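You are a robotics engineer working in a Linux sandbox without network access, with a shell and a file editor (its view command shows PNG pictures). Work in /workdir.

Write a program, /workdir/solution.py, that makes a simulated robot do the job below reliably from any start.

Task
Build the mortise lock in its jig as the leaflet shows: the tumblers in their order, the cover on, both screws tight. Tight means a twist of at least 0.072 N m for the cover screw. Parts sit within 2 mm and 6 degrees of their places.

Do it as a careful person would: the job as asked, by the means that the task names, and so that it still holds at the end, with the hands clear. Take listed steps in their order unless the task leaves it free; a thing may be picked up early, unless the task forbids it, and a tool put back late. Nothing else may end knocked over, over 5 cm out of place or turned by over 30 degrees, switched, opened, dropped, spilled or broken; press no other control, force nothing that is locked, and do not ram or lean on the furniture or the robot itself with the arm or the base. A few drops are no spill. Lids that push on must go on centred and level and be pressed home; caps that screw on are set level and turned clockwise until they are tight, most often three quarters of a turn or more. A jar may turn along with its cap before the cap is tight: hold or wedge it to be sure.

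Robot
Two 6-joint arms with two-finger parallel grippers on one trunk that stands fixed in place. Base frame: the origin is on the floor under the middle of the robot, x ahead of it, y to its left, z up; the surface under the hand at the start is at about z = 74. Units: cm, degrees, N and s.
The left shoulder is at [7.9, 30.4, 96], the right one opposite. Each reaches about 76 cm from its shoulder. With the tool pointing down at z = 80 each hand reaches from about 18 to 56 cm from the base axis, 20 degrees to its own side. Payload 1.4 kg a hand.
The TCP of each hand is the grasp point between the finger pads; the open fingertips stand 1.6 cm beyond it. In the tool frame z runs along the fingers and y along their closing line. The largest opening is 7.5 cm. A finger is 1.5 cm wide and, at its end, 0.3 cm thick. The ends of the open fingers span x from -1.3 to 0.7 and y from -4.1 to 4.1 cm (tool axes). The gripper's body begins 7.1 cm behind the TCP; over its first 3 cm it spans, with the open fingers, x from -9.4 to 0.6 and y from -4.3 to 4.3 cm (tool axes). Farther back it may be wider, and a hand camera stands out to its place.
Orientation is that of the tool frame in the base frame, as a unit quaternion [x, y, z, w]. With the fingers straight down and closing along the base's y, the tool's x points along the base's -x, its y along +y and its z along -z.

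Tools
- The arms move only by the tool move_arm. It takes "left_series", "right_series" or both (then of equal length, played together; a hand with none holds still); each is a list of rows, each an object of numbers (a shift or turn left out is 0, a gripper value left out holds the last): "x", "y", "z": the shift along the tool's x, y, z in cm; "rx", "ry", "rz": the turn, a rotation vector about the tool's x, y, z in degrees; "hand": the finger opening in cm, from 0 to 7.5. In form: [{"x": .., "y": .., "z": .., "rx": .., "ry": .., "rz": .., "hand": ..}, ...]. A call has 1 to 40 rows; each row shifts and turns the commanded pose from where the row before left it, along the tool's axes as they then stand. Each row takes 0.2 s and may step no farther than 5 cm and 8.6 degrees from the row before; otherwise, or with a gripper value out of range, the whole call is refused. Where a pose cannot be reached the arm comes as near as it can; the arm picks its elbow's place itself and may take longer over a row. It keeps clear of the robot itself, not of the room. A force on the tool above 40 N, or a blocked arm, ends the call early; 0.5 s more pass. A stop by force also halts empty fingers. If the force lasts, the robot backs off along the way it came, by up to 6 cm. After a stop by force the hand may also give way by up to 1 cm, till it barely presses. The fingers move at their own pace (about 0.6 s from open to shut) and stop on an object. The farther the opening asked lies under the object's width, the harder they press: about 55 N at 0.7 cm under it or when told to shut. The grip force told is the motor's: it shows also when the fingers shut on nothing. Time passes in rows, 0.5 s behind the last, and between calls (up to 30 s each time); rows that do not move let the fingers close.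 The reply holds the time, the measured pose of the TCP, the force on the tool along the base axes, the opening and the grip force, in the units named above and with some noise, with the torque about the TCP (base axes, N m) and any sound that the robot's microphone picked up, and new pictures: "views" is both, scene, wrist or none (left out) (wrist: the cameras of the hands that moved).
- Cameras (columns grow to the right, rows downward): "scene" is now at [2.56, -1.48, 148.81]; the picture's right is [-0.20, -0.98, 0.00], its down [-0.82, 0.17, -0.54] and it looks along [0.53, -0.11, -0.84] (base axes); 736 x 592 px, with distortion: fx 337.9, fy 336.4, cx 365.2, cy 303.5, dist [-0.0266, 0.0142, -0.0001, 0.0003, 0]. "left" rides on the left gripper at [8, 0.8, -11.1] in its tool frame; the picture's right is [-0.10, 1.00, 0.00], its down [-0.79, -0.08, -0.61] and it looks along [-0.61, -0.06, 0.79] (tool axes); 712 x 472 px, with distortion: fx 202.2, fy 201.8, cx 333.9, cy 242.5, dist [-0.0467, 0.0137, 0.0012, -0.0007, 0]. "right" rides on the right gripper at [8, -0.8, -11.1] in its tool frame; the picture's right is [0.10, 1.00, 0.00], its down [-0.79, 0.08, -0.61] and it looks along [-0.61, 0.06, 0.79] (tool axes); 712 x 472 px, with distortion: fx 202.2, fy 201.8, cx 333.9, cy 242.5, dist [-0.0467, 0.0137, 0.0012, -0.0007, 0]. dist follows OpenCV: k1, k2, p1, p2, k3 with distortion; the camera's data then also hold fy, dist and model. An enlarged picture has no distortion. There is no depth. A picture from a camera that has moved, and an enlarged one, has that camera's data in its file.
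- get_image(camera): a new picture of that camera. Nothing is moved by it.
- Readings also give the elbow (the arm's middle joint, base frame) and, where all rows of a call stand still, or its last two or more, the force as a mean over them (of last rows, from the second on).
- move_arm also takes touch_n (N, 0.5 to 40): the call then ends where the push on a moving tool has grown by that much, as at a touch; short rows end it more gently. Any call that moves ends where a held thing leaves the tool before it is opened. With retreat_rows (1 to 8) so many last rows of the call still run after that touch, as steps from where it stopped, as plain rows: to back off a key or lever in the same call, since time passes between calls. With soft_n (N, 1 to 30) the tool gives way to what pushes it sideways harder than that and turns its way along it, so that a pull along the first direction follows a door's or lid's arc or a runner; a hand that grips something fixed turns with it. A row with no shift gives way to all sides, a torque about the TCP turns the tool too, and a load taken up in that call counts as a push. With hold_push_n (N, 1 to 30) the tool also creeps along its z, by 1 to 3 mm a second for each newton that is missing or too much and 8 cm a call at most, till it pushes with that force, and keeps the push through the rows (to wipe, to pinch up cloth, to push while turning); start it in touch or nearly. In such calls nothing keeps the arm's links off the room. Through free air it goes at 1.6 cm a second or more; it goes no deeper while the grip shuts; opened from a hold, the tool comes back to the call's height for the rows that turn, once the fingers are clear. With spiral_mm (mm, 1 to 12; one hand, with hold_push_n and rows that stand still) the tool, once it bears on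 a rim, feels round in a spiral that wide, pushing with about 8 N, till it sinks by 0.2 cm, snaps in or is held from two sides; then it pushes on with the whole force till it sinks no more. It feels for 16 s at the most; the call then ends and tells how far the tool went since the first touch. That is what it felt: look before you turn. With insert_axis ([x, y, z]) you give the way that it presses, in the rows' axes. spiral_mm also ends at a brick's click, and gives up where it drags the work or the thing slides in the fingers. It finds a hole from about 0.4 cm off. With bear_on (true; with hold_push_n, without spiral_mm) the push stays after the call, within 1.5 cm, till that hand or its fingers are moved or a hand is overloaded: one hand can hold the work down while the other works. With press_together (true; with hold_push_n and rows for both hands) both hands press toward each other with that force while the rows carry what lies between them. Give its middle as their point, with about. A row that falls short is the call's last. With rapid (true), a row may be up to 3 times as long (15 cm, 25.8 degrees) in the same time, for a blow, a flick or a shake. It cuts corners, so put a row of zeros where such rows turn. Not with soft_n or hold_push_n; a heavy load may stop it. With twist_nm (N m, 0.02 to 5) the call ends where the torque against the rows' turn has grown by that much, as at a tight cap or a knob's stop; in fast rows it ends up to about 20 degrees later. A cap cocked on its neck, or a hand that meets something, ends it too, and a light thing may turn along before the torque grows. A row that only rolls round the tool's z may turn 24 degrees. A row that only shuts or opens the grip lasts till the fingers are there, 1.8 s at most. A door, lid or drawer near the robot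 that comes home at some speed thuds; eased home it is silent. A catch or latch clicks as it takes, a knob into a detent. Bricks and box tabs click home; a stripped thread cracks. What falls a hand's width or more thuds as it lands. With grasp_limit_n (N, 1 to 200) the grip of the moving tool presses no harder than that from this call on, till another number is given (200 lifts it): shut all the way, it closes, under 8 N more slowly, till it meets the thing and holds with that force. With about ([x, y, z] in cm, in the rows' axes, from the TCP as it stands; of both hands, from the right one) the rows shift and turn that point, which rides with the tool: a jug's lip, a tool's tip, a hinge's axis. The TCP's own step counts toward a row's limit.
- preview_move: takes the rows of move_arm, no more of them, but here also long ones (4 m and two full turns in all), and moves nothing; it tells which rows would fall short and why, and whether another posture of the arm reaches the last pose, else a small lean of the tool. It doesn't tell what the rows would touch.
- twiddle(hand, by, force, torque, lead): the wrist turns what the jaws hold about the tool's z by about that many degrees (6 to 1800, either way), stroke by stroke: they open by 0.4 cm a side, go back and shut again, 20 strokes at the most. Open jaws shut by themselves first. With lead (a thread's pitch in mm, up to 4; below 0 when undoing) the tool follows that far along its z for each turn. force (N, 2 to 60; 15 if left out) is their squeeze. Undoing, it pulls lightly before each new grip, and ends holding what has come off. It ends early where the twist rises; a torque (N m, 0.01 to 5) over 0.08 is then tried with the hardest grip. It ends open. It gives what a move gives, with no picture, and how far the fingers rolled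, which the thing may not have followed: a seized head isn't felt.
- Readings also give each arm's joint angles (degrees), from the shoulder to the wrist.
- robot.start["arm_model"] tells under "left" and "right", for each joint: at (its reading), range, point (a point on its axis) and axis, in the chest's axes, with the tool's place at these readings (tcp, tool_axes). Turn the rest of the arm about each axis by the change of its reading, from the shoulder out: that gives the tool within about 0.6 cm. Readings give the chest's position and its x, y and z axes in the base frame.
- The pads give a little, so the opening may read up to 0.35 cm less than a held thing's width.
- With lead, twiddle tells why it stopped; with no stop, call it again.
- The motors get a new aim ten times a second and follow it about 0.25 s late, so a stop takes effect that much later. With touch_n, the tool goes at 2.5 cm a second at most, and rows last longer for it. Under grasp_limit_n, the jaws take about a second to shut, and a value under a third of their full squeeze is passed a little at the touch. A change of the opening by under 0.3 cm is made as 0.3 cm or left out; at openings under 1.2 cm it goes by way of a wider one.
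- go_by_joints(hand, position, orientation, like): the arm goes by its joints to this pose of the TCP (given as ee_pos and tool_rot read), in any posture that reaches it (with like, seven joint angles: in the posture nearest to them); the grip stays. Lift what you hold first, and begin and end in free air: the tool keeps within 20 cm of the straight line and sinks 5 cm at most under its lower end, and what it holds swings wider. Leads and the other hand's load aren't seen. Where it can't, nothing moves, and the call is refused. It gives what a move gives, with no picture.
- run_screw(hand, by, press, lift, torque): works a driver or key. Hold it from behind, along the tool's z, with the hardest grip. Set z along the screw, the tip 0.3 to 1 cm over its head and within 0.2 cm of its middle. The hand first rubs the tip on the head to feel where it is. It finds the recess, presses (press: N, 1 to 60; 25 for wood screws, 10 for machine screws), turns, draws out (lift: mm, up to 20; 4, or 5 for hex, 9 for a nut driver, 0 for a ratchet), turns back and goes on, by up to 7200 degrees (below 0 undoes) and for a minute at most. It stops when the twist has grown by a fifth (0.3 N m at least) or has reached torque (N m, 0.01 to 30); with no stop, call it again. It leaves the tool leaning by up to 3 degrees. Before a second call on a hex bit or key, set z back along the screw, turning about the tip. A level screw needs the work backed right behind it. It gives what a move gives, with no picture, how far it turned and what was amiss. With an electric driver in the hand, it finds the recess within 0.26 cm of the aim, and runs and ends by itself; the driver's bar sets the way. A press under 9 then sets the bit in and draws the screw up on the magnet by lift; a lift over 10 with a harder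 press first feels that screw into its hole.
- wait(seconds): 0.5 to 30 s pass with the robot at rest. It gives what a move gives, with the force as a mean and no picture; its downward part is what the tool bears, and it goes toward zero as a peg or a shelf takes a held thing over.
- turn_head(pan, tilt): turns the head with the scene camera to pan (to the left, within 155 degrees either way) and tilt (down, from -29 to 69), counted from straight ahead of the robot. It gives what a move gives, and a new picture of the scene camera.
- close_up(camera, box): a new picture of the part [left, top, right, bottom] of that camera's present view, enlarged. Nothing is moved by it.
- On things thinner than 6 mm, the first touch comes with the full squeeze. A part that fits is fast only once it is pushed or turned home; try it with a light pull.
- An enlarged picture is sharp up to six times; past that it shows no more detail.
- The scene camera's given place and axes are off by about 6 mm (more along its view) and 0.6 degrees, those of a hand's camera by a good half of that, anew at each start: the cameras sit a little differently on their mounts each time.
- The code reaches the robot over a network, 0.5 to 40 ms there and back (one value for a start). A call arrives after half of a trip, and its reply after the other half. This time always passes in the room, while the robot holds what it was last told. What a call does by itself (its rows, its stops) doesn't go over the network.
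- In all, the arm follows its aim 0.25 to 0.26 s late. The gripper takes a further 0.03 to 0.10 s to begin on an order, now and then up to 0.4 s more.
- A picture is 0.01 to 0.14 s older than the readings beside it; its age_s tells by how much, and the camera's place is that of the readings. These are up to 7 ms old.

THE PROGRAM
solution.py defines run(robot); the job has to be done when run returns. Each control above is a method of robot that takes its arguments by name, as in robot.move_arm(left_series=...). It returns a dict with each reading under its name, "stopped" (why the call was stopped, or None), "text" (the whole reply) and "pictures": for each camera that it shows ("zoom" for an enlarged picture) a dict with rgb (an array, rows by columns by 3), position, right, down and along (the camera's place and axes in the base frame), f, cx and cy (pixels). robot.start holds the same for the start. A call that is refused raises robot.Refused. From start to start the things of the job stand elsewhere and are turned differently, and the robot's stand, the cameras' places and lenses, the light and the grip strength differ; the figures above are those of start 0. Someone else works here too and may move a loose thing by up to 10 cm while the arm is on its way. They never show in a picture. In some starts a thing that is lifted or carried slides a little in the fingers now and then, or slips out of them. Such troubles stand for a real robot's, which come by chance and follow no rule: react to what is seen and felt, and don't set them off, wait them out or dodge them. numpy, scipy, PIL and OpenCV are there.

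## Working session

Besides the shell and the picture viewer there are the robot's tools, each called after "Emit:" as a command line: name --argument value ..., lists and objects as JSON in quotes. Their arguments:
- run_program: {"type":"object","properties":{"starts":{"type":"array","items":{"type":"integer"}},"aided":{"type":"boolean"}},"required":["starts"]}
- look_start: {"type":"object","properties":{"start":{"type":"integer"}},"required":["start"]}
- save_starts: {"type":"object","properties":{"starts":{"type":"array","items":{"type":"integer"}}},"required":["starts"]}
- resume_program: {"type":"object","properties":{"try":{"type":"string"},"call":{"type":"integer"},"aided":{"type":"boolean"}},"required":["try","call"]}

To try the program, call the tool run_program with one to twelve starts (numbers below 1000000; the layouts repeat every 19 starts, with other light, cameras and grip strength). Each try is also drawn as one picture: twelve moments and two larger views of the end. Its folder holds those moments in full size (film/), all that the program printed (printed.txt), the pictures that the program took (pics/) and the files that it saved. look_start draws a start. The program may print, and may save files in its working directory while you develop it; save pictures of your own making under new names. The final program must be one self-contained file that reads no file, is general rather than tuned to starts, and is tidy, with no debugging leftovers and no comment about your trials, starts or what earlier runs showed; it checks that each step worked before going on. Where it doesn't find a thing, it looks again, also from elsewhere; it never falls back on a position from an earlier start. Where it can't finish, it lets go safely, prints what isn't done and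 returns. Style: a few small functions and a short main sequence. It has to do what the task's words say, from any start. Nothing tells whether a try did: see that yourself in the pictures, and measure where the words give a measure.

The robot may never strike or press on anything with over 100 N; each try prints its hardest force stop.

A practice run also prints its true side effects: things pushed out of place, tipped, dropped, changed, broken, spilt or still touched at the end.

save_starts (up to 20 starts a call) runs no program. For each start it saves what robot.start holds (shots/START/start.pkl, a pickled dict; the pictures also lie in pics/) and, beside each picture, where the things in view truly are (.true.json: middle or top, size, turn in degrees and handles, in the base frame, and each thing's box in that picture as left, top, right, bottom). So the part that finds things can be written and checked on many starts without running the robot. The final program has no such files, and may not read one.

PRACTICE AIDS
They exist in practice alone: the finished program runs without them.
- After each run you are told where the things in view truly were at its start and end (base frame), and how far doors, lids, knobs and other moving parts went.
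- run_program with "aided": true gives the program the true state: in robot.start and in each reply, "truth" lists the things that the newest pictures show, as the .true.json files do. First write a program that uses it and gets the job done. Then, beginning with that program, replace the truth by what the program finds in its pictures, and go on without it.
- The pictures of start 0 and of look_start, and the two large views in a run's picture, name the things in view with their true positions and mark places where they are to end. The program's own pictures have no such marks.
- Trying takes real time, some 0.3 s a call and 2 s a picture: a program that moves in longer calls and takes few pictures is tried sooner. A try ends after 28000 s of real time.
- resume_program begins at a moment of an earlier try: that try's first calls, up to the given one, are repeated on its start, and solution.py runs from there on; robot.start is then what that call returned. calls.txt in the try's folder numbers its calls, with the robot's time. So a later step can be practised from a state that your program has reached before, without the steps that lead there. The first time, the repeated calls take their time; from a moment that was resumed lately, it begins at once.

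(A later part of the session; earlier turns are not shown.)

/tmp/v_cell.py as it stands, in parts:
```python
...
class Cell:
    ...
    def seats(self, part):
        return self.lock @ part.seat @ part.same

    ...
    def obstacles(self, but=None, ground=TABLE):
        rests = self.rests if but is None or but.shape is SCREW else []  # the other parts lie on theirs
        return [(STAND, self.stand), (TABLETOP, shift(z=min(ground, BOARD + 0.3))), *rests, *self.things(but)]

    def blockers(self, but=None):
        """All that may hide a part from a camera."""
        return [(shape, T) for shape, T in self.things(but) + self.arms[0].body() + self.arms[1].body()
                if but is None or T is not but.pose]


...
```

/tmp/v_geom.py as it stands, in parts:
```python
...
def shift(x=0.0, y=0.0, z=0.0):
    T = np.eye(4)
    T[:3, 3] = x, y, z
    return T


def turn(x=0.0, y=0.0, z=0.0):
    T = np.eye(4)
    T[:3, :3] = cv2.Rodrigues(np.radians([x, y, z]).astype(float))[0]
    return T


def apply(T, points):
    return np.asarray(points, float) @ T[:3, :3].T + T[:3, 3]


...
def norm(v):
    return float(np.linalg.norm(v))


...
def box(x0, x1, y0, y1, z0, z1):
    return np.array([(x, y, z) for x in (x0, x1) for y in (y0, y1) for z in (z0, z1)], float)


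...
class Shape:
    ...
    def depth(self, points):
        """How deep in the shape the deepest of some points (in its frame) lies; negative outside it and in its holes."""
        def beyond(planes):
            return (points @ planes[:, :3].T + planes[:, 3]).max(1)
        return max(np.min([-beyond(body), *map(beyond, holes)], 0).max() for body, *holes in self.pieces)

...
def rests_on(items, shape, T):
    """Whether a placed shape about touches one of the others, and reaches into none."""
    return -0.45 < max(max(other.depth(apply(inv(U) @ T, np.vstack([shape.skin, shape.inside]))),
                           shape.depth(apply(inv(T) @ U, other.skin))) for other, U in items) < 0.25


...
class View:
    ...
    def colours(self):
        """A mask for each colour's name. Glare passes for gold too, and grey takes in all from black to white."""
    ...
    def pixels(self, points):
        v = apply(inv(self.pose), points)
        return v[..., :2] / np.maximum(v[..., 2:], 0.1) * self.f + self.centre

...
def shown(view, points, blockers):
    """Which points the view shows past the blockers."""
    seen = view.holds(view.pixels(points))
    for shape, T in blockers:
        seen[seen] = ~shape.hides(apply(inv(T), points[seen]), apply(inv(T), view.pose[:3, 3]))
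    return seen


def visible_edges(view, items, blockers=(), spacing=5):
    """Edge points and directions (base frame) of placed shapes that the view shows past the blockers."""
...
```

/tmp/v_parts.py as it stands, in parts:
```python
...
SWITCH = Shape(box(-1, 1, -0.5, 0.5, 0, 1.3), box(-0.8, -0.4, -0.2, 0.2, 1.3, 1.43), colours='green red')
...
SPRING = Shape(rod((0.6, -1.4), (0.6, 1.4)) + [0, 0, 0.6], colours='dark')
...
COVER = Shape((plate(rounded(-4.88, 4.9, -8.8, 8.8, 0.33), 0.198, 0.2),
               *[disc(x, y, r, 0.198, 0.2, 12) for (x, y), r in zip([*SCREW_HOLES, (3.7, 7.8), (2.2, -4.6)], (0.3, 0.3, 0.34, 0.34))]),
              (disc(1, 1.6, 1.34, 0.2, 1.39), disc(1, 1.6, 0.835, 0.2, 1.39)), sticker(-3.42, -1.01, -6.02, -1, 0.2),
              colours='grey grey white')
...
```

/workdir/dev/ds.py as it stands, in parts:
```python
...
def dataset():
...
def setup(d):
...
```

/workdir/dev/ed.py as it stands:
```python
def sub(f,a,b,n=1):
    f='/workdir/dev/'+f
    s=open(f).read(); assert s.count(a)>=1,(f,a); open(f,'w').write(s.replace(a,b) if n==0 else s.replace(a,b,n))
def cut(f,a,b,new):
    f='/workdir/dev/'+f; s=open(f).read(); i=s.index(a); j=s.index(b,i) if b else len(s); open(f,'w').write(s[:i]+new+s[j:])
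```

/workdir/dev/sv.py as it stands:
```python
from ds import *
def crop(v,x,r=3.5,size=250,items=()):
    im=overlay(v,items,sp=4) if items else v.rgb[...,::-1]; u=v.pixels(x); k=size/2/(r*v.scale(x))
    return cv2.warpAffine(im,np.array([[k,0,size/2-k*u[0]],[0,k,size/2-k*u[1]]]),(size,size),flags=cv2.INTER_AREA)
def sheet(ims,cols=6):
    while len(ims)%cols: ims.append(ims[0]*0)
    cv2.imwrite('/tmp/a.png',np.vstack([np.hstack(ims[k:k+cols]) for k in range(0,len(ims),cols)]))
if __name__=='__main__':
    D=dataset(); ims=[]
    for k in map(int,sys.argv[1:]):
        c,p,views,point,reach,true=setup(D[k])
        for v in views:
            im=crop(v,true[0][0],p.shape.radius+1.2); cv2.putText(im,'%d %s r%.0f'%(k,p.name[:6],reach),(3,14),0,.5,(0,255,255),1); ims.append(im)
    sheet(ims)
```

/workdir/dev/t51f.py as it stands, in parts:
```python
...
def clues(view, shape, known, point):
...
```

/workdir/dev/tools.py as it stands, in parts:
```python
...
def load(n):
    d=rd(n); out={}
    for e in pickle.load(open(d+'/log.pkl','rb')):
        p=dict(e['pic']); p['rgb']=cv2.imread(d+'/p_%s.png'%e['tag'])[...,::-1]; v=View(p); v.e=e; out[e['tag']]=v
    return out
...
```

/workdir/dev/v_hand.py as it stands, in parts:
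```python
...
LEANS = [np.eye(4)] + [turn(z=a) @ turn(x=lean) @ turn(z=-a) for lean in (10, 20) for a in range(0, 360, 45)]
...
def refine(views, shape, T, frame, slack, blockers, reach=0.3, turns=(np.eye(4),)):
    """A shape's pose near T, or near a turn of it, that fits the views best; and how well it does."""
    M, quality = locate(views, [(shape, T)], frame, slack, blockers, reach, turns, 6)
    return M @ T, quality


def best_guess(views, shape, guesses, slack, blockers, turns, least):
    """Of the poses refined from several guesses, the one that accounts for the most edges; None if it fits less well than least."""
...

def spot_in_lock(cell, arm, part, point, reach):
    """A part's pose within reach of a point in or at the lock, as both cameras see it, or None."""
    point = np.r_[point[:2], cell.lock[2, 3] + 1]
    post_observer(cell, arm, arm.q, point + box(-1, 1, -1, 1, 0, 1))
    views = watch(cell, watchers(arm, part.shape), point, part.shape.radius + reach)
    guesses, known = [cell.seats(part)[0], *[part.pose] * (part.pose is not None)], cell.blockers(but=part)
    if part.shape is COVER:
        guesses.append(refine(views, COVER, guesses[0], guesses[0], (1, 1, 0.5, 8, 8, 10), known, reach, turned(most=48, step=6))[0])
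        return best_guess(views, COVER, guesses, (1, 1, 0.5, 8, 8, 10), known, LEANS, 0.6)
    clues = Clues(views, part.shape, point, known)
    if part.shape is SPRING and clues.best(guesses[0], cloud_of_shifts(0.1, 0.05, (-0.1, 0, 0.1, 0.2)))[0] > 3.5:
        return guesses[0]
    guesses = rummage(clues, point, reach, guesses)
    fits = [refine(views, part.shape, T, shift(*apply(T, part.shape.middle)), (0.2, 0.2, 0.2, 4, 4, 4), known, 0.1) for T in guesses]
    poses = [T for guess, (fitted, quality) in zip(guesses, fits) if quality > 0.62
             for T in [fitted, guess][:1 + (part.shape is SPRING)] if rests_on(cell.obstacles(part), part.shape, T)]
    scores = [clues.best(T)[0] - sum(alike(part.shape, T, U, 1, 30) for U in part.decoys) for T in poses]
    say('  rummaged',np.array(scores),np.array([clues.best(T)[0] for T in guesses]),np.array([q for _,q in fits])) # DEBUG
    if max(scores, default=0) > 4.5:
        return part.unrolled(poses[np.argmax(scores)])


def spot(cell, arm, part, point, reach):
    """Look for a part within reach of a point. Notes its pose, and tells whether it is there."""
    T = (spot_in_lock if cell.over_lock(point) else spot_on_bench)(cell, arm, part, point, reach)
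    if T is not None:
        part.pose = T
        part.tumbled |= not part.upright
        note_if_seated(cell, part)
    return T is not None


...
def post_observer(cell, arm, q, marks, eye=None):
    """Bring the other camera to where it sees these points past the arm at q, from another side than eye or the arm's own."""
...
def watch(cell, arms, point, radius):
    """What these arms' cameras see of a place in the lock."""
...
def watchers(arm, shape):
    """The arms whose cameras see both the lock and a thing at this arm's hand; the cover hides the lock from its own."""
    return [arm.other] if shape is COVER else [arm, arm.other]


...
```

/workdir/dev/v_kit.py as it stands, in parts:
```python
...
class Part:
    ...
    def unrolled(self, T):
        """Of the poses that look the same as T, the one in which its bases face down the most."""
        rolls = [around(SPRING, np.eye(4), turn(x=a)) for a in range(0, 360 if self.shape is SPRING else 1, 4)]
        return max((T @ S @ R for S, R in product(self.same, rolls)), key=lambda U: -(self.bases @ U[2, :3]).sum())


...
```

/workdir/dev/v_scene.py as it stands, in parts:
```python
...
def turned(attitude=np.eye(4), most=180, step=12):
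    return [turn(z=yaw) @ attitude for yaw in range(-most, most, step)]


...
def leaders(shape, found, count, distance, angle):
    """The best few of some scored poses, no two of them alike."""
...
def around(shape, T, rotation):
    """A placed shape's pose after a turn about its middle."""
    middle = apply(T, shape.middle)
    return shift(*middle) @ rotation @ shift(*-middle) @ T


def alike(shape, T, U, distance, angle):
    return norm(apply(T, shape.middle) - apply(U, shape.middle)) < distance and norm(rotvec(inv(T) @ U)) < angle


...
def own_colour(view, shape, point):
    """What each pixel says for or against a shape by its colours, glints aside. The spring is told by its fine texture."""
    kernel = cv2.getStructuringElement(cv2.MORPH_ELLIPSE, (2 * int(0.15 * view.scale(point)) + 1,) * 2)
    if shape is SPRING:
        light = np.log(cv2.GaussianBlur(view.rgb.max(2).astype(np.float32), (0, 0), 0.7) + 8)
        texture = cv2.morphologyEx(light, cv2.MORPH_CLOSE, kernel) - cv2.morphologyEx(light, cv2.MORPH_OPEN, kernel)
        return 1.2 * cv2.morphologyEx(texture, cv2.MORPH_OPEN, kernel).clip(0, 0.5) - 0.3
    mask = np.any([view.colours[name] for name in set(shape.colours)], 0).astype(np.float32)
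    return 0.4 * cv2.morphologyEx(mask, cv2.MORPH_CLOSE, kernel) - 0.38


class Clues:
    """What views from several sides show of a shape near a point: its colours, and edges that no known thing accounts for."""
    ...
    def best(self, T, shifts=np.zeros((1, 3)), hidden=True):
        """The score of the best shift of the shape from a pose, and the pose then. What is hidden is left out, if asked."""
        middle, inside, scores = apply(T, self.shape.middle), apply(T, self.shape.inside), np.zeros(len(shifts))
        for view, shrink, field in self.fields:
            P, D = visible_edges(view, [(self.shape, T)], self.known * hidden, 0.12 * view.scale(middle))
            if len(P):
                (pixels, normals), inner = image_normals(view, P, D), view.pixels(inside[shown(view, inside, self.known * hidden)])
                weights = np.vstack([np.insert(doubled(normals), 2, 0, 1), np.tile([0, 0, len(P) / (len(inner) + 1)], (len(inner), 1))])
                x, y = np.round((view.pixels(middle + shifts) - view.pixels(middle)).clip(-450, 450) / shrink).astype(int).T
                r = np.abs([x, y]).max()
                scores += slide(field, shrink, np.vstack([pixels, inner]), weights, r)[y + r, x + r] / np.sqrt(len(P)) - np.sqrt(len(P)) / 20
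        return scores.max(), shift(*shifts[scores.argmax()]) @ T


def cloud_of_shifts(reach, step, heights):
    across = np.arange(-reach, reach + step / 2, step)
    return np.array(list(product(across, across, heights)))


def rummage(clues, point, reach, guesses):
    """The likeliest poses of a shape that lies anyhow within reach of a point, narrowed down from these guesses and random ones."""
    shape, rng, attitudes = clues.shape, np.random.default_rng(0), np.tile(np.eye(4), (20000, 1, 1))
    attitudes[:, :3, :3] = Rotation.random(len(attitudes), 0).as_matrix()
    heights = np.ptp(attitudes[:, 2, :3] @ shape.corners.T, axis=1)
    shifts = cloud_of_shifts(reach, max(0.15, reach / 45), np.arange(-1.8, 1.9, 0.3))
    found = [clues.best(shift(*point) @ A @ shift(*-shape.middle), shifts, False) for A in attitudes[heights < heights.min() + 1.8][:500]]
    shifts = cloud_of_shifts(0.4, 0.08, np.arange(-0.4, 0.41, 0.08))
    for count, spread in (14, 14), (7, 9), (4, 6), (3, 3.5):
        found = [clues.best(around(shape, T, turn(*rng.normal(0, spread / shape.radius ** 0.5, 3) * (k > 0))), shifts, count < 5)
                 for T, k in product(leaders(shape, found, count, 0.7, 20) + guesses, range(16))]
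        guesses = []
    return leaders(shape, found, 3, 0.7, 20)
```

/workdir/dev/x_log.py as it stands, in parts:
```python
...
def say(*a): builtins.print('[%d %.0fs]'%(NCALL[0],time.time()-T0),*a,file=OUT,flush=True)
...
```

```bash
cd /workdir/dev; cat > t66.py <<'E'
from sv import *
def over(items,shape,T): return max(max(o.depth(apply(inv(U)@T,np.vstack([shape.skin,shape.inside]))),shape.depth(apply(inv(T)@U,o.skin))) for o,U in items)
def rum(clues, point, reach, guesses):
    shape, rng, attitudes = clues.shape, np.random.default_rng(0), np.tile(np.eye(4), (20000, 1, 1))
    attitudes[:, :3, :3] = Rotation.random(len(attitudes), 0).as_matrix()
    heights = np.ptp(attitudes[:, 2, :3] @ shape.corners.T, axis=1)
    shifts = cloud_of_shifts(reach, max(0.15, reach / 45), np.arange(-1.8, 1.9, 0.3))
    found = [clues.best(shift(*point) @ A @ shift(*-shape.middle), shifts, False) for A in attitudes[heights < heights.min() + 1.8][:500]]
    shifts = cloud_of_shifts(0.4, 0.08, np.arange(-0.4, 0.41, 0.08))
    for count, spread in (28, 14), (14, 9), (10, 5):
        found = [clues.best(around(shape, T, turn(*rng.normal(0, spread / shape.radius ** 0.5, 3) * (k > 0))), shifts, count < 12)
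                 for T, k in product(leaders(shape, found, count, 0.7, 20) + guesses, range(12))]
        guesses = []
    return leaders(shape, found, 8, 0.7, 20)
def colour_share(cl,T):
    out=[]
    for view,shrink,field in cl.fields:
        P=apply(T,cl.shape.inside); P=P[shown(view,P,cl.known)]; u=(view.pixels(P)/shrink).astype(int)
        out+=list((field[u[:,1].clip(0,field.shape[0]-1),u[:,0].clip(0,field.shape[1]-1),2]+.38)/.4)
    return np.mean(out) if out else 0
D=dataset(); K=[int(x) for x in sys.argv[2:]][int(sys.argv[1])::2]; os.makedirs('/tmp/rum',exist_ok=True)
for k in K:
    c,p,views,point,reach,true=setup(D[k]); known=c.blockers(but=p); t0=time.time()
    if reach>5.5: point=np.r_[true[0][0][:2]+[1.5,-2],point[2]]; reach=5
    cl=Clues(views,p.shape,point,known); G=rum(cl,point,reach,[]); t1=time.time(); G=[c.seats(p)[0]]+G
    fits=[refine(views,p.shape,T,shift(*apply(T,p.shape.middle)),(0.2,0.2,0.2,4,4,4),known,0.1) for T in G]
    R=[dict(T=T,g=g,e=norm(apply(T,p.shape.middle)-true[0][0]),t=np.degrees(np.arccos(T[2,2])),s0=cl.best(g)[0],s=cl.best(T)[0],q=q,ov=over(c.obstacles(p),p.shape,T),col=colour_share(cl,T),
            n=sum(len(visible_edges(v,[(p.shape,T)],known)[0]) for v in views),n0=sum(len(visible_edges(v,[(p.shape,T)])[0]) for v in views)) for g,(T,q) in zip(G,fits)]
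    pickle.dump((p.name,reach,true[0],R),open('/tmp/rum/%d.pkl'%k,'wb'))
    print(k,p.name[:6],'%.0f %.0f'%(t1-t0,time.time()-t1),flush=True)
E
cat > t67.py <<'E'
import pickle,glob,sys,numpy as np
for k in sorted(int(f.split('/')[-1][:-4]) for f in glob.glob('/tmp/rum/*.pkl')):
    if len(sys.argv)>1 and str(k) not in sys.argv: continue
    name,reach,true,R=pickle.load(open('/tmp/rum/%d.pkl'%k,'rb'))
    R=[dict(r,seat=i==0) for i,r in enumerate(R) if r['q']>.6 or r['e']<.5]
    print(k,name[:6],'t%.0f'%true[2],*['| %s%s%.1f t%.0f s%.1f q%.0f o%.1f c%.0f v%.0f'%('S'*r['seat'],'*' if r['e']<.5 else 'e',r['e'],r['t'],r['s'],100*r['q'],r['ov'],100*r['col'],100*r['n']/r['n0']) for r in sorted(R,key=lambda r:-r['q'])[:4]])
E
rm -rf /tmp/rum; ./p2 t66.py 8 12 13 14 15 17 34 36 42 44 49 51 55 56 60 62 71 85 86 90 92 100 101 112 114 121 123 125 126 128 130 140 141 143 151 152 154 156 158 160 162 164 174 177 179 180 189 190 192 194 195 197 198 200 201 202 204 206 211 | tr '\n' ';'; python3 t67.py
```

```text
8 switch 12 2;12 motor 13 2;13 motor 10 2;14 motor 11 3;15 motor 12 2;17 motor 10 2;34 latch 17 2;36 cam 12 2;42 brass  16 2;44 brass  19 2;49 brass  10 2;51 brass  18 2;55 brass  10 2;56 brass  18 2;60 black  19 2;62 black  9 2;71 black  10 3;85 steel  9 2;86 right  18 2;90 right  5 1;92 right  9 2;100 switch 16 2;101 switch 18 2;112 spring 15 2;114 spring 9 2;121 latch 17 2;123 cam 18 2;125 deadbo 17 2;126 brass  18 2;128 black  18 2;130 black  18 2;140 steel  9 2;141 steel  10 3;143 steel  18 2;151 left s 16 2;152 left s 8 2;154 switch 12 2;156 cam 15 2;158 rocker 13 2;160 deadbo 17 2;162 brass  15 2;164 brass  9 1;174 black  13 2;177 black  15 2;179 steel  14 2;180 steel  14 2;189 left s 12 2;190 left s 8 1;192 right  7 2;194 motor 14 2;195 motor 17 2;197 motor 17 2;198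 motor 15 2;200 latch 17 2;201 follow 12 2;202 cam 11 2;204 rocker 3 1;206 deadbo 14 2;211 black  16 2;8 switch t102 | *0.1 t97 s8.6 q77 o-0.0 c99 v100 | *0.1 t102 s8.9 q75 o0.0 c99 v100 | *0.1 t104 s8.1 q74 o0.0 c99 v100 | *0.1 t102 s8.3 q73 o0.0 c99 v100
12 motor t28 | *0.1 t28 s11.2 q84 o-0.0 c100 v96 | *0.1 t29 s11.4 q82 o-0.0 c100 v96 | *0.2 t44 s10.5 q65 o0.1 c100 v96 | S*0.4 t8 s6.0 q65 o0.1 c100 v93
13 motor t28 | *0.1 t28 s12.8 q86 o-0.0 c100 v100 | *0.1 t28 s12.7 q86 o-0.0 c100 v100 | e1.2 t99 s6.5 q72 o0.5 c100 v67 | e0.6 t5 s6.7 q69 o-0.0 c100 v100
14 motor t28
15 motor t28 | S*0.1 t17 s4.6 q76 o-0.0 c100 v94 | e7.4 t140 s3.9 q64 o0.4 c100 v73 | e1.4 t39 s3.4 q64 o0.2 c100 v93
17 motor t28 | *0.1 t30 s4.2 q66 o0.0 c100 v88
34 latch t90 | *0.1 t90 s18.6 q86 o0.0 c98 v99 | *0.0 t90 s12.8 q65 o-0.0 c99 v99 | e1.5 t92 s7.3 q63 o0.5 c100 v92 | *0.4 t173 s12.4 q60 o0.7 c100 v99
36 cam t90 | *0.1 t92 s10.5 q76 o0.0 c97 v99 | e0.8 t92 s7.5 q72 o0.4 c97 v82 | *0.2 t95 s8.5 q69 o0.3 c97 v85 | *0.1 t92 s6.8 q65 o0.1 c93 v94
42 brass  t151 | e1.2 t29 s7.6 q92 o0.4 c47 v18 | e1.1 t153 s7.7 q92 o0.4 c48 v18 | *0.1 t152 s14.5 q88 o-0.1 c92 v93 | *0.1 t151 s14.4 q88 o-0.1 c92 v93
44 brass  t151 | e8.2 t27 s8.7 q93 o-1.7 c0 v100 | e7.9 t153 s8.8 q93 o-1.7 c0 v100 | e7.5 t23 s8.8 q90 o-1.8 c0 v100 | *0.2 t148 s11.6 q89 o-0.1 c88 v95
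49 brass  t170 | *0.2 t171 s7.6 q82 o0.1 c95 v81
51 brass  t170 | e7.6 t27 s8.6 q93 o-1.7 c0 v100 | e7.6 t24 s8.7 q90 o-1.8 c0 v100 | e7.5 t30 s8.5 q89 o-1.5 c0 v100 | e8.0 t33 s8.9 q88 o-1.5 c0 v100
55 brass  t165 | *0.1 t15 s9.8 q78 o0.1 c95 v87 | e2.3 t30 s4.9 q76 o0.4 c100 v7 | e1.1 t157 s5.6 q69 o0.4 c87 v21 | e0.7 t29 s5.7 q66 o0.4 c78 v53
56 brass  t165 | e8.1 t157 s9.2 q90 o-1.7 c0 v100 | e8.3 t156 s8.9 q90 o-1.6 c0 v100 | e7.2 t23 s9.0 q90 o-1.8 c0 v100 | e8.4 t31 s9.2 q90 o-1.5 c0 v100
60 black  t0 | e2.3 t149 s4.7 q82 o1.4 c84 v9 | e0.6 t150 s10.5 q82 o0.3 c54 v50 | e2.0 t151 s7.9 q71 o0.6 c72 v23 | e1.8 t147 s5.0 q67 o1.2 c39 v20
62 black  t0 | *0.2 t179 s10.9 q87 o-0.0 c96 v91 | e0.7 t151 s7.0 q65 o0.2 c96 v49 | e0.7 t30 s7.1 q62 o0.4 c98 v52 | e1.1 t150 s7.5 q61 o0.3 c94 v69
71 black  t8 | e0.8 t157 s6.4 q62 o0.1 c82 v90
85 steel  t14 | S*0.2 t12 s12.1 q84 o0.2 c94 v90 | *0.1 t15 s13.0 q84 o0.2 c94 v89 | e1.0 t49 s7.3 q71 o0.4 c100 v29 | e0.9 t45 s8.3 q62 o0.4 c99 v48
86 right  t0 | Se0.9 t2 s-0.7 q63 o0.2 c64 v84
90 right  t0 | Se1.0 t1 s0.8 q89 o0.1 c98 v84 | e1.9 t153 s2.8 q87 o-0.0 c100 v48 | e1.8 t148 s3.1 q84 o0.0 c100 v52 | e1.8 t147 s3.3 q78 o-0.0 c100 v59
92 right  t0 | e7.8 t120 s0.6 q85 o0.1 c100 v12 | e7.6 t153 s2.6 q82 o-0.0 c100 v22 | e7.3 t110 s2.4 q81 o0.1 c100 v29 | e7.3 t156 s1.1 q80 o0.0 c100 v16
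100 switch t52 | *0.2 t130 s1.2 q84 o-0.0 c60 v87 | *0.2 t131 s1.1 q84 o-0.0 c60 v87 | *0.2 t130 s0.9 q84 o-0.0 c61 v87 | *0.1 t124 s1.2 q83 o0.0 c60 v82
101 switch t52 | *0.3 t53 s2.8 q88 o0.1 c48 v90 | *0.2 t159 s0.8 q81 o0.0 c47 v96 | *0.3 t108 s1.3 q77 o0.0 c45 v100 | *0.3 t105 s0.4 q76 o0.0 c46 v100
112 spring t134 | *0.2 t114 s11.4 q80 o0.0 c161 v94 | *0.2 t151 s11.5 q78 o0.0 c161 v93 | *0.2 t147 s11.5 q77 o0.0 c161 v93 | *0.2 t50 s11.4 q77 o0.0 c162 v93
114 spring t124 | *0.2 t103 s11.7 q84 o0.0 c164 v95 | *0.2 t81 s12.1 q84 o0.0 c166 v95 | *0.2 t33 s12.1 q84 o0.1 c165 v95 | *0.2 t55 s11.8 q84 o0.1 c165 v95
121 latch t0 | *0.0 t1 s15.2 q87 o-0.0 c100 v88 | S*0.0 t1 s15.2 q87 o-0.0 c100 v88 | *0.0 t0 s15.4 q87 o-0.0 c100 v88 | *0.2 t4 s12.6 q70 o0.3 c99 v78
123 cam t180 | *0.1 t180 s13.1 q82 o-0.0 c97 v100 | e1.1 t1 s9.9 q71 o0.0 c94 v100 | *0.2 t3 s10.3 q69 o0.1 c94 v91 | e1.0 t1 s8.5 q68 o0.0 c92 v100
125 deadbo t0 | *0.1 t1 s17.4 q85 o-0.0 c92 v90 | S*0.1 t1 s17.4 q85 o-0.0 c92 v90 | *0.1 t1 s17.5 q85 o-0.0 c92 v90 | *0.4 t173 s10.9 q65 o0.2 c92 v88
126 brass  t14 | *0.1 t15 s14.8 q87 o0.2 c97 v96 | *0.1 t165 s14.6 q85 o0.2 c97 v96 | e0.5 t25 s9.6 q74 o0.3 c97 v73 | e0.5 t155 s8.6 q71 o0.3 c96 v73
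128 black  t25 | e1.0 t152 s6.5 q87 o0.4 c90 v14 | e1.0 t28 s6.0 q86 o0.4 c88 v12 | *0.1 t25 s12.7 q86 o-0.0 c91 v93 | *0.1 t155 s12.3 q84 o-0.0 c91 v93
130 black  t25 | e0.8 t27 s11.3 q90 o0.4 c81 v30 | e1.0 t152 s9.5 q89 o0.4 c54 v17 | e0.8 t150 s5.4 q88 o0.4 c68 v29 | *0.5 t168 s8.5 q87 o0.2 c83 v46
140 steel  t165 | S*0.1 t14 s6.4 q78 o0.2 c93 v91 | e1.5 t147 s1.8 q68 o0.4 c39 v27 | e0.8 t151 s6.0 q67 o0.2 c59 v54 | e1.5 t29 s4.6 q66 o0.4 c51 v34
141 steel  t165 | *0.2 t167 s7.8 q86 o0.2 c89 v93 | S*0.2 t14 s0.5 q84 o0.2 c68 v93
143 steel  t165 | *0.2 t164 s7.4 q86 o0.2 c93 v93 | S*0.1 t8 s7.3 q83 o0.2 c89 v92 | e0.6 t24 s6.9 q65 o0.2 c95 v96 | e6.4 t159 s7.7 q65 o-1.4 c34 v100
151 left s t0 | *0.1 t2 s4.6 q83 o-0.0 c96 v100 | *0.0 t1 s4.6 q83 o-0.0 c97 v100 | *0.0 t1 s4.5 q82 o-0.0 c96 v100 | *0.1 t2 s4.7 q82 o-0.0 c94 v100
152 left s t0 | *0.1 t2 s3.5 q85 o-0.0 c100 v100 | *0.1 t2 s3.6 q84 o-0.0 c100 v100 | *0.1 t2 s3.7 q84 o-0.0 c100 v100 | *0.1 t2 s3.7 q83 o-0.0 c100 v100
154 switch t90 | *0.1 t92 s9.3 q83 o0.0 c79 v93 | *0.1 t89 s8.7 q76 o0.0 c76 v96 | e0.9 t105 s7.3 q68 o0.4 c83 v52 | e0.9 t105 s7.4 q67 o0.4 c87 v54
156 cam t90 | *0.0 t90 s8.3 q76 o0.0 c98 v82 | e0.5 t82 s7.0 q70 o0.4 c98 v61 | *0.3 t91 s6.9 q69 o0.4 c98 v70 | e0.7 t117 s7.2 q62 o0.2 c96 v69
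158 rocker t0 | *0.1 t1 s12.0 q85 o-0.0 c100 v98 | *0.1 t0 s12.1 q85 o-0.0 c100 v98 | *0.3 t1 s7.5 q70 o0.2 c96 v86 | *0.1 t176 s8.8 q65 o0.0 c100 v99
160 deadbo t36 | *0.1 t37 s21.0 q85 o0.0 c97 v99 | e0.9 t144 s15.3 q69 o0.5 c98 v95 | *0.3 t173 s9.4 q52 o0.2 c90 v99
162 brass  t119 | *0.2 t117 s13.4 q85 o-0.0 c93 v93 | *0.2 t117 s13.2 q85 o-0.0 c92 v92 | *0.2 t63 s13.0 q83 o-0.0 c93 v92 | e0.8 t90 s12.1 q70 o0.4 c90 v60
164 brass  t119 | e8.3 t13 s6.7 q92 o-1.0 c76 v100 | e8.5 t20 s6.9 q92 o-0.9 c61 v79 | e8.3 t172 s5.7 q88 o-1.6 c0 v100 | e8.6 t8 s5.5 q88 o-2.2 c0 v100
174 black  t16 | *0.1 t164 s13.4 q87 o-0.1 c95 v100 | *0.1 t164 s13.3 q87 o-0.1 c95 v100 | *0.1 t17 s13.6 q79 o-0.0 c94 v100 | e1.8 t32 s8.5 q65 o0.4 c71 v37
177 black  t0 | *0.2 t0 s12.6 q86 o0.2 c93 v84 | *0.2 t180 s13.0 q86 o0.2 c94 v83 | e0.6 t38 s11.5 q83 o0.4 c97 v39 | *0.5 t153 s11.0 q80 o0.3 c97 v44
179 steel  t0 | S*0.2 t1 s5.1 q90 o0.2 c94 v90
180 steel  t0 | e8.5 t8 s11.5 q88 o-1.6 c99 v100 | e8.5 t172 s11.0 q88 o-1.6 c99 v100 | S*0.1 t2 s0.7 q87 o0.2 c96 v83 | e8.5 t173 s10.5 q87 o-1.6 c93 v100
189 left s t80 | *0.1 t80 s6.6 q84 o-0.0 c100 v100 | *0.1 t79 s6.7 q83 o-0.0 c100 v100 | *0.1 t78 s6.9 q83 o0.0 c100 v100 | *0.1 t79 s6.6 q83 o-0.0 c100 v100
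190 left s t80 | *0.1 t80 s5.4 q78 o-0.0 c98 v100 | e0.6 t110 s1.8 q75 o0.0 c100 v12 | e0.7 t115 s2.2 q74 o-0.0 c100 v13 | e0.7 t109 s1.6 q73 o-0.0 c100 v14
192 right  t0 | Se17.7 t3 s0.6 q65 o0.2 c100 v80
194 motor t18 | S*0.1 t17 s10.2 q85 o-0.0 c100 v96 | e6.7 t45 s8.3 q64 o1.4 c100 v19 | e6.7 t42 s9.2 q62 o1.4 c100 v20
195 motor t18 | S*0.1 t17 s8.8 q88 o-0.0 c100 v94
197 motor t18 | S*0.3 t3 s5.2 q75 o0.0 c100 v78
198 motor t18 | S*0.2 t6 s6.3 q83 o-0.0 c100 v100 | e1.5 t158 s6.1 q76 o-0.5 c100 v100 | e0.8 t20 s7.9 q71 o0.4 c100 v79 | e1.3 t101 s4.3 q69 o0.1 c100 v97
200 latch t0 | *0.2 t0 s25.4 q87 o-0.6 c92 v100 | *0.2 t0 s25.3 q87 o-0.6 c91 v100 | *0.1 t179 s11.6 q59 o-0.5 c87 v100
201 follow t0 | S*0.1 t1 s10.3 q81 o0.1 c96 v96 | *0.1 t2 s10.1 q80 o0.1 c95 v96 | *0.1 t1 s10.3 q80 o0.1 c96 v96 | *0.3 t178 s6.1 q73 o0.1 c95 v97
202 cam t152 | *0.1 t152 s8.0 q80 o-0.0 c96 v88 | *0.1 t153 s8.1 q80 o-0.0 c96 v88 | e0.6 t27 s7.0 q72 o0.4 c94 v73 | e0.9 t153 s6.7 q68 o-0.0 c87 v81
204 rocker t0
206 deadbo t39 | *0.1 t39 s22.5 q86 o-0.0 c99 v99 | *0.4 t137 s16.7 q73 o0.1 c99 v97
211 black  t122 | Se2.4 t1 s-9.5 q88 o0.2 c1 v89 | e2.3 t124 s7.9 q80 o0.8 c85 v21 | *0.2 t123 s11.8 q80 o-0.1 c96 v100 | e1.9 t140 s7.6 q79 o0.4 c86 v27
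```

```bash
cd /workdir/dev; python3 sv.py 100 101 14 17 56 164 60 71 86
```

```text
(no output)
```

View /tmp/a.png

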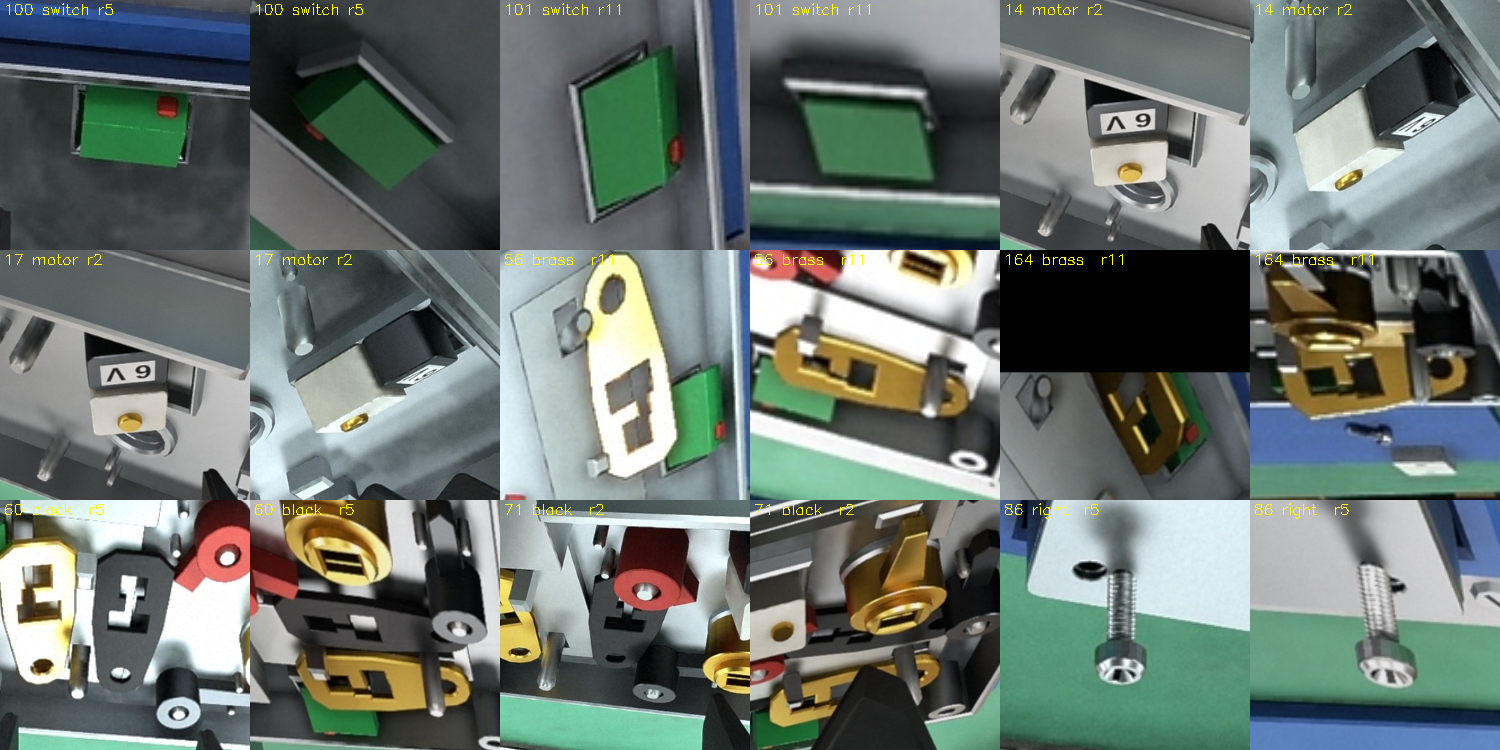

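```bash
cd /workdir/dev; cat > /tmp/e1.py <<'E'
from ed import *
sub('v_scene.py',"""    mask = np.any([view.colours[name] for name in set(shape.colours)], 0).astype(np.float32)
    return 0.4 * cv2.morphologyEx(mask, cv2.MORPH_CLOSE, kernel) - 0.38
""","""    mask = np.any([view.colours[name] for name in {*shape.colours, *['mat'] * (shape is SWITCH)}], 0).astype(np.float32)
    return 0.62 * cv2.morphologyEx(mask, cv2.MORPH_CLOSE, kernel) - 0.6
""")
sub('v_scene.py',"""        return scores.max(), shift(*shifts[scores.argmax()]) @ T
""","""        return scores.max(), shift(*shifts[scores.argmax()]) @ T

    def allow(self, T):
        \"\"\"Whether the shape would be mostly in sight at a pose, and its colours are there.\"\"\"
        inside, votes = apply(T, self.shape.inside), []
        for view, shrink, field in self.fields:
            x, y = (view.pixels(inside[shown(view, inside, self.known)]) / shrink).astype(int).clip(0, np.array(field.shape[1::-1]) - 1).T
            votes += list(field[y, x, 2])
        return len(votes) > 0.5 * len(inside) * len(self.fields) and np.mean(votes) > -0.18
""")
cut('v_scene.py','def rummage(',None,'''def rummage(clues, point, reach):
    """The likeliest poses of a shape that lies anyhow within reach of a point, narrowed down from random ones."""
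    shape, rng, attitudes = clues.shape, np.random.default_rng(0), np.tile(np.eye(4), (20000, 1, 1))
    attitudes[:, :3, :3] = Rotation.random(len(attitudes), 0).as_matrix()
    heights = np.ptp(attitudes[:, 2, :3] @ shape.corners.T, axis=1)
    shifts = cloud_of_shifts(reach, 0.15, np.arange(-1.8, 1.9, 0.3))
    found = [clues.best(shift(*point) @ A @ shift(*-shape.middle), shifts, False) for A in attitudes[heights < heights.min() + 1.8][:500]]
    shifts = cloud_of_shifts(0.4, 0.08, np.arange(-0.4, 0.41, 0.08))
    for count, spread in (28, 14), (14, 9), (10, 5):
        found = [clues.best(around(shape, T, turn(*rng.normal(0, spread / shape.radius ** 0.5, 3) * (k > 0))), shifts, count < 12)
                 for T, k in product(leaders(shape, found, count, 0.7, 20), range(12))]
    return leaders(shape, found, 8, 0.7, 20)
''')
cut('v_hand.py','def spot_in_lock(','def spot(cell','''def spot_in_lock(cell, arm, part, point, reach):
    """A part's pose within reach of a point in or at the lock, as both cameras see it, or None."""
    point, reach, shape = np.r_[point[:2], cell.lock[2, 3] + 1], min(reach, 6), part.shape
    post_observer(cell, arm, arm.q, point + box(-1, 1, -1, 1, 0, 1))
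    views = watch(cell, watchers(arm, shape), point, shape.radius + reach)
    guesses, known = [cell.seats(part)[0], *[part.pose] * (part.pose is not None)], cell.blockers(but=part)
    if shape is COVER:
        guesses.append(refine(views, COVER, guesses[0], guesses[0], (1, 1, 0.5, 8, 8, 10), known, reach, turned(most=48, step=6))[0])
        return best_guess(views, COVER, guesses, (1, 1, 0.5, 8, 8, 10), known, LEANS, 0.6)
    clues = Clues(views, shape, point, known)
    if shape is SPRING and clues.best(guesses[0], cloud_of_shifts(0.1, 0.05, (-0.1, 0, 0.1, 0.2)))[0] > 3.5:
        return guesses[0]
    guesses += [around(shape, guesses[0], lean) for lean in LEANS[9:17]] + rummage(clues, point, reach)
    fits = [refine(views, shape, T, shift(*apply(T, shape.middle)), (0.2, 0.2, 0.2, 4, 4, 4), known, 0.1) for T in guesses]
    found = [(quality + 0.015 * clues.best(T)[0] - 0.03 * sum(alike(shape, T, U, 1, 30) for U in part.decoys), T)
             for T, quality in fits if quality > 0.62 and clues.allow(T) and rests_on(cell.obstacles(part), shape, T)]
    say('  rummaged',np.sort([f[0] for f in found])[::-1][:4]) # DEBUG
    FOUND[:]=found # DEBUG
    merit, T = max(found, default=(0, None), key=lambda f: f[0])
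    if merit > (0.9 if shape is SPRING else 0.8):
        return part.unrolled(T)


FOUND=[] # DEBUG
''')
sub('v_geom.py',"return -0.45 < max(max(other","return -0.7 < max(max(other")
sub('v_geom.py',"for other, U in items) < 0.25","for other, U in items) < 0.3")
E
PYTHONPATH=$PYTHONPATH:. python3 /tmp/e1.py; cat > t68.py <<'E'
from sv import *
D=dataset(); K=[int(x) for x in sys.argv[2:]][int(sys.argv[1])::2]
for k in K:
    c,p,views,point,reach,true=setup(D[k]); t0=time.time()
    if reach>5.5: point=np.r_[true[0][0][:2]+[1.5,-2],point[2]]; reach=6
    alld.post_observer=lambda *a: None; alld.watch=lambda *a: views; FOUND[:]=[]
    T=spot_in_lock(c,c.arms[0],p,point,reach); F=sorted(FOUND,key=lambda f:-f[0]); L=leaders(p.shape,F,3,.4,10)
    print(k,p.name[:6],'t%.0f'%true[0][2],'OK' if T is not None and norm(apply(T,p.shape.middle)-true[0][0])<.5 else 'none' if T is None else 'WRONG',*['| %.1f t%.0f m%.2f'%(norm(apply(U,p.shape.middle)-true[0][0]),np.degrees(np.arccos(U[2,2])),m) for m,U in F if any(U is x for x in L)],flush=True)
E
./p2 t68.py 8 12 13 14 15 17 34 36 42 44 49 51 55 56 60 62 71 85 86 90 92 100 101 112 114 121 123 125 126 128 130 140 141 143 151 152 154 156 158 160 162 164 174 177 179 180 189 190 192 194 195 197 198 200 201 202 204 206 211
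```

```text
8 switch t102 OK | 0.1 t102 m0.90 | 0.1 t77 m0.85 | 0.1 t102 m0.85
12 motor t28 OK | 0.1 t28 m1.01 | 0.2 t44 m0.81 | 0.4 t10 m0.74
13 motor t28 OK | 0.1 t28 m1.05 | 0.3 t17 m0.81 | 0.5 t13 m0.80
14 motor t28 OK | 0.1 t27 m0.92 | 0.7 t26 m0.72
15 motor t28 OK | 0.1 t27 m0.93 | 2.4 t143 m0.68 | 0.3 t15 m0.68
17 motor t28 OK | 0.1 t27 m0.92 | 0.7 t27 m0.73
34 latch t90 OK | 0.1 t90 m1.14 | 0.0 t90 m0.84
36 cam t90 OK | 0.1 t90 m0.93 | 0.2 t99 m0.76 | 0.1 t86 m0.73
42 brass  t151 OK | 0.1 t152 m1.09 | 0.1 t28 m1.05
44 brass  t151 OK | 0.2 t151 m1.05 | 0.2 t28 m1.04 | 0.7 t169 m0.87
49 brass  t170 OK | 0.2 t171 m0.94 | 0.2 t9 m0.91
51 brass  t170 OK | 0.1 t149 m0.96 | 0.8 t165 m0.80
55 brass  t165 OK | 0.1 t167 m0.93 | 0.1 t12 m0.90
56 brass  t165 none
60 black  t0 none
62 black  t0 OK | 0.2 t1 m1.03 | 0.2 t179 m1.03 | 0.4 t151 m0.77
71 black  t8 OK | 0.2 t8 m0.90 | 0.8 t23 m0.70 | 0.8 t157 m0.70
85 steel  t14 OK | 0.1 t15 m1.03
86 right  t0 none
90 right  t0 none
92 right  t0 none
100 switch t52 OK | 0.1 t130 m0.93
101 switch t52 OK | 0.3 t51 m0.96 | 0.2 t159 m0.90 | 0.3 t107 m0.86
112 spring t134 OK | 0.2 t114 m0.97 | 0.2 t151 m0.96 | 0.2 t147 m0.94
114 spring t124 OK | 0.2 t81 m1.02 | 0.2 t33 m1.02 | 0.2 t32 m1.02
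121 latch t0 OK | 0.0 t0 m1.11
123 cam t180 OK | 0.1 t180 m1.01 | 1.1 t1 m0.86 | 0.2 t1 m0.83
125 deadbo t0 OK | 0.1 t0 m1.10 | 0.5 t172 m0.82
126 brass  t14 OK | 0.1 t165 m1.06 | 0.9 t155 m0.83 | 0.4 t27 m0.81
128 black  t25 OK | 0.1 t25 m1.03 | 0.1 t155 m1.02
130 black  t25 none
140 steel  t165 OK | 0.1 t14 m0.87 | 0.1 t6 m0.72
141 steel  t165 OK | 0.2 t167 m0.96 | 0.1 t13 m0.82 | 0.2 t9 m0.58
143 steel  t165 OK | 0.2 t164 m0.96 | 0.2 t12 m0.94 | 0.1 t11 m0.88
151 left s t0 OK | 0.0 t2 m0.90 | 0.1 t1 m0.89 | 0.1 t2 m0.88
152 left s t0 OK | 0.1 t2 m0.90 | 0.1 t2 m0.90 | 0.1 t2 m0.90
154 switch t90 OK | 0.1 t92 m0.99 | 0.1 t87 m0.92
156 cam t90 OK | 0.1 t83 m0.85 | 0.7 t117 m0.74
158 rocker t0 OK | 0.1 t1 m1.04 | 0.7 t85 m0.71
160 deadbo t36 OK | 0.2 t30 m0.98 | 0.5 t144 m0.89
162 brass  t119 OK | 0.2 t117 m1.04 | 0.2 t63 m1.02
164 brass  t119 none
174 black  t16 OK | 0.1 t164 m1.07 | 0.1 t16 m1.06 | 0.5 t25 m0.77
177 black  t0 OK | 0.2 t0 m1.05 | 0.2 t180 m1.04
179 steel  t0 OK | 0.2 t1 m0.97 | 0.3 t10 m0.72 | 0.3 t22 m0.64
180 steel  t0 OK | 0.1 t2 m0.87 | 0.3 t15 m0.84
189 left s t80 OK | 0.1 t79 m0.94 | 0.1 t78 m0.94 | 0.1 t79 m0.94
190 left s t80 OK | 0.1 t79 m0.83 | 0.2 t94 m0.71
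192 right  t0 none
194 motor t18 OK | 0.1 t18 m1.01
195 motor t18 OK | 0.1 t18 m1.02 | 0.1 t15 m0.89 | 0.3 t13 m0.85
197 motor t18 OK | 0.1 t19 m0.99 | 0.3 t23 m0.91 | 0.5 t16 m0.84
198 motor t18 OK | 0.1 t20 m1.03 | 0.2 t6 m0.92 | 0.3 t13 m0.87
200 latch t0 OK | 0.2 t0 m1.24
201 follow t0 OK | 0.1 t1 m0.96 | 0.3 t176 m0.81
202 cam t152 OK | 0.1 t152 m0.92 | 0.1 t28 m0.79 | 0.2 t152 m0.74
204 rocker t0 none
206 deadbo t39 OK | 0.4 t137 m0.98
211 black  t122 OK | 0.2 t123 m0.97 | 0.5 t100 m0.73
```

```bash
cd /workdir/dev; cat > /tmp/e1.py <<'E'
from ed import *
cut('v_hand.py','    guesses += [around(shape, guesses[0], lean) for lean in LEANS[9:17]]',"    say('  rummaged'",'''
    def rated(poses):
        fits = [refine(views, shape, T, shift(*apply(T, shape.middle)), (0.2, 0.2, 0.2, 4, 4, 4), known, 0.1) for T in poses]
        return [(quality + 0.015 * clues.best(T)[0] - 0.03 * sum(alike(shape, T, U, 1, 30) for U in part.decoys), T)
                for T, quality in fits if quality > 0.62 and clues.allow(T) and rests_on(cell.obstacles(part), shape, T)]
    found = rated(guesses + [around(shape, guesses[0], lean) for lean in LEANS[9:17]] + rummage(clues, point, reach))
    for rolls in [turn(*axis) for axis in 180 * np.eye(3)], LEANS[1:9]:
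        found += rated([T @ around(shape, np.eye(4), roll) for T, roll in product(leaders(shape, found, 2, 0.7, 20), rolls)])
''')
E
PYTHONPATH=$PYTHONPATH:. python3 /tmp/e1.py; ./p2 t68.py 56 60 100 126 130 140 156 160 164 190 206 174
```

```text
56 brass  t165 none
60 black  t0 none
100 switch t52 OK | 0.1 t130 m0.93 | 0.2 t130 m0.91 | 0.2 t55 m0.89
126 brass  t14 OK | 0.1 t15 m1.09 | 0.1 t165 m1.06 | 0.7 t26 m0.88
130 black  t25 none
140 steel  t165 OK | 0.1 t164 m0.88 | 0.2 t15 m0.87 | 0.1 t28 m0.75
156 cam t90 OK | 0.0 t91 m0.88 | 0.1 t82 m0.85 | 0.7 t117 m0.75
160 deadbo t36 OK | 0.1 t37 m1.16 | 0.4 t53 m1.03 | 0.5 t129 m0.95
164 brass  t119 none
174 black  t16 OK | 0.1 t164 m1.07 | 0.1 t16 m1.06 | 0.5 t25 m0.77
190 left s t80 OK | 0.1 t80 m0.85 | 0.1 t80 m0.84 | 0.2 t94 m0.71
206 deadbo t39 OK | 0.2 t49 m1.18 | 0.4 t137 m0.99
```

```bash
cd /workdir/dev; ./lg 069_start166 "^left_\|^right_\|^right j\|^chest\|^head\| lock [01]\|guesses\|noted\|post_obs\|refine\|BLOCKED\|settle\|grip 0\|seated" | grep -n "free way" | head -5; ./lg 069_start166 "^left_\|^right_\|^right j\|^chest\|^head\| lock [01]\|guesses\|noted\|post_obs\|refine\|BLOCKED\|settle\|grip 0\|seated" | grep -m1 -B22 -A6 "free way" | cut -c1-220
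```

```text
222:549 travel:1260 < approach:1599 < shift_part:2057 < fit_part:2076 < persist:2099 Setback('the left arm finds no free way')
224:550 travel:1260 < approach:1599 < shift_part:2057 < fit_part:2076 < persist:2099 Setback('the left arm finds no free way')
226:551 travel:1260 < approach:1599 < shift_part:2057 < fit_part:2076 < persist:2099 Setback('the left arm finds no free way')
228:552 travel:1260 < approach:1599 < shift_part:2057 < fit_part:2076 < persist:2099 Setback('the left arm finds no free way')
230:553 travel:1260 < approach:1599 < shift_part:2057 < fit_part:2076 < persist:2099 Setback('the left arm finds no free way')
516 spot rocker False
516 TRUE @516 [40.2, -58.6, 76.3] yaw -90.0 tilt 0
518 spot rocker False
518 TRUE @518 [40.2, -58.6, 76.3] yaw -90.0 tilt 0
521 spot rocker True [24.19 14.55 74.91] yaw 96 down [.02 .01 1. ]
521 TRUE @521 [40.2, -58.6, 76.3] yaw -90.0 tilt 0
521 choose_move rocker right w 3.7039838338347764 pick h-40 t-37 place h-80 t40 e120
524 spot rocker False
524 TRUE @524 [40.2, -58.6, 76.3] yaw -90.0 tilt 0
525 spot rocker False
525 TRUE @525 [40.2, -58.6, 76.3] yaw -90.0 tilt 0
525 approach:1612 < shift_part:2057 < fit_part:2076 < persist:2099 Setback('the rocker is not where it was')
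541 rummaged [] [6.52 5.97 1.45] [.46 .46 .55]
541 spot rocker False
541 TRUE @541 [40.2, -58.6, 76.3] yaw -90.0 tilt 0
543 spot rocker False
543 TRUE @543 [40.2, -58.6, 76.3] yaw -90.0 tilt 0
545 spot rocker False
545 TRUE @545 [40.2, -58.6, 76.3] yaw -90.0 tilt 0
548 spot rocker True [30.84 -7.22 75.04] yaw 1 down [. -.01 1. ]
548 TRUE @548 [40.2, -58.6, 76.3] yaw -90.0 tilt 0
548 choose_move rocker left w 3.7039838338347764 pick h-162 t-12 place h123 t-12 e102
549 travel:1260 < approach:1599 < shift_part:2057 < fit_part:2076 < persist:2099 Setback('the left arm finds no free way')
549 choose_move rocker left w 3.7039838338347764 pick h-162 t-12 place h123 t-12 e102
550 travel:1260 < approach:1599 < shift_part:2057 < fit_part:2076 < persist:2099 Setback('the left arm finds no free way')
550 choose_move rocker left w 3.7039838338347764 pick h-162 t-12 place h123 t-12 e102
551 travel:1260 < approach:1599 < shift_part:2057 < fit_part:2076 < persist:2099 Setback('the left arm finds no free way')
551 choose_move rocker left w 3.7039838338347764 pick h-162 t-12 place h123 t-12 e102
552 travel:1260 < approach:1599 < shift_part:2057 < fit_part:2076 < persist:2099 Setback('the left arm finds no free way')
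```

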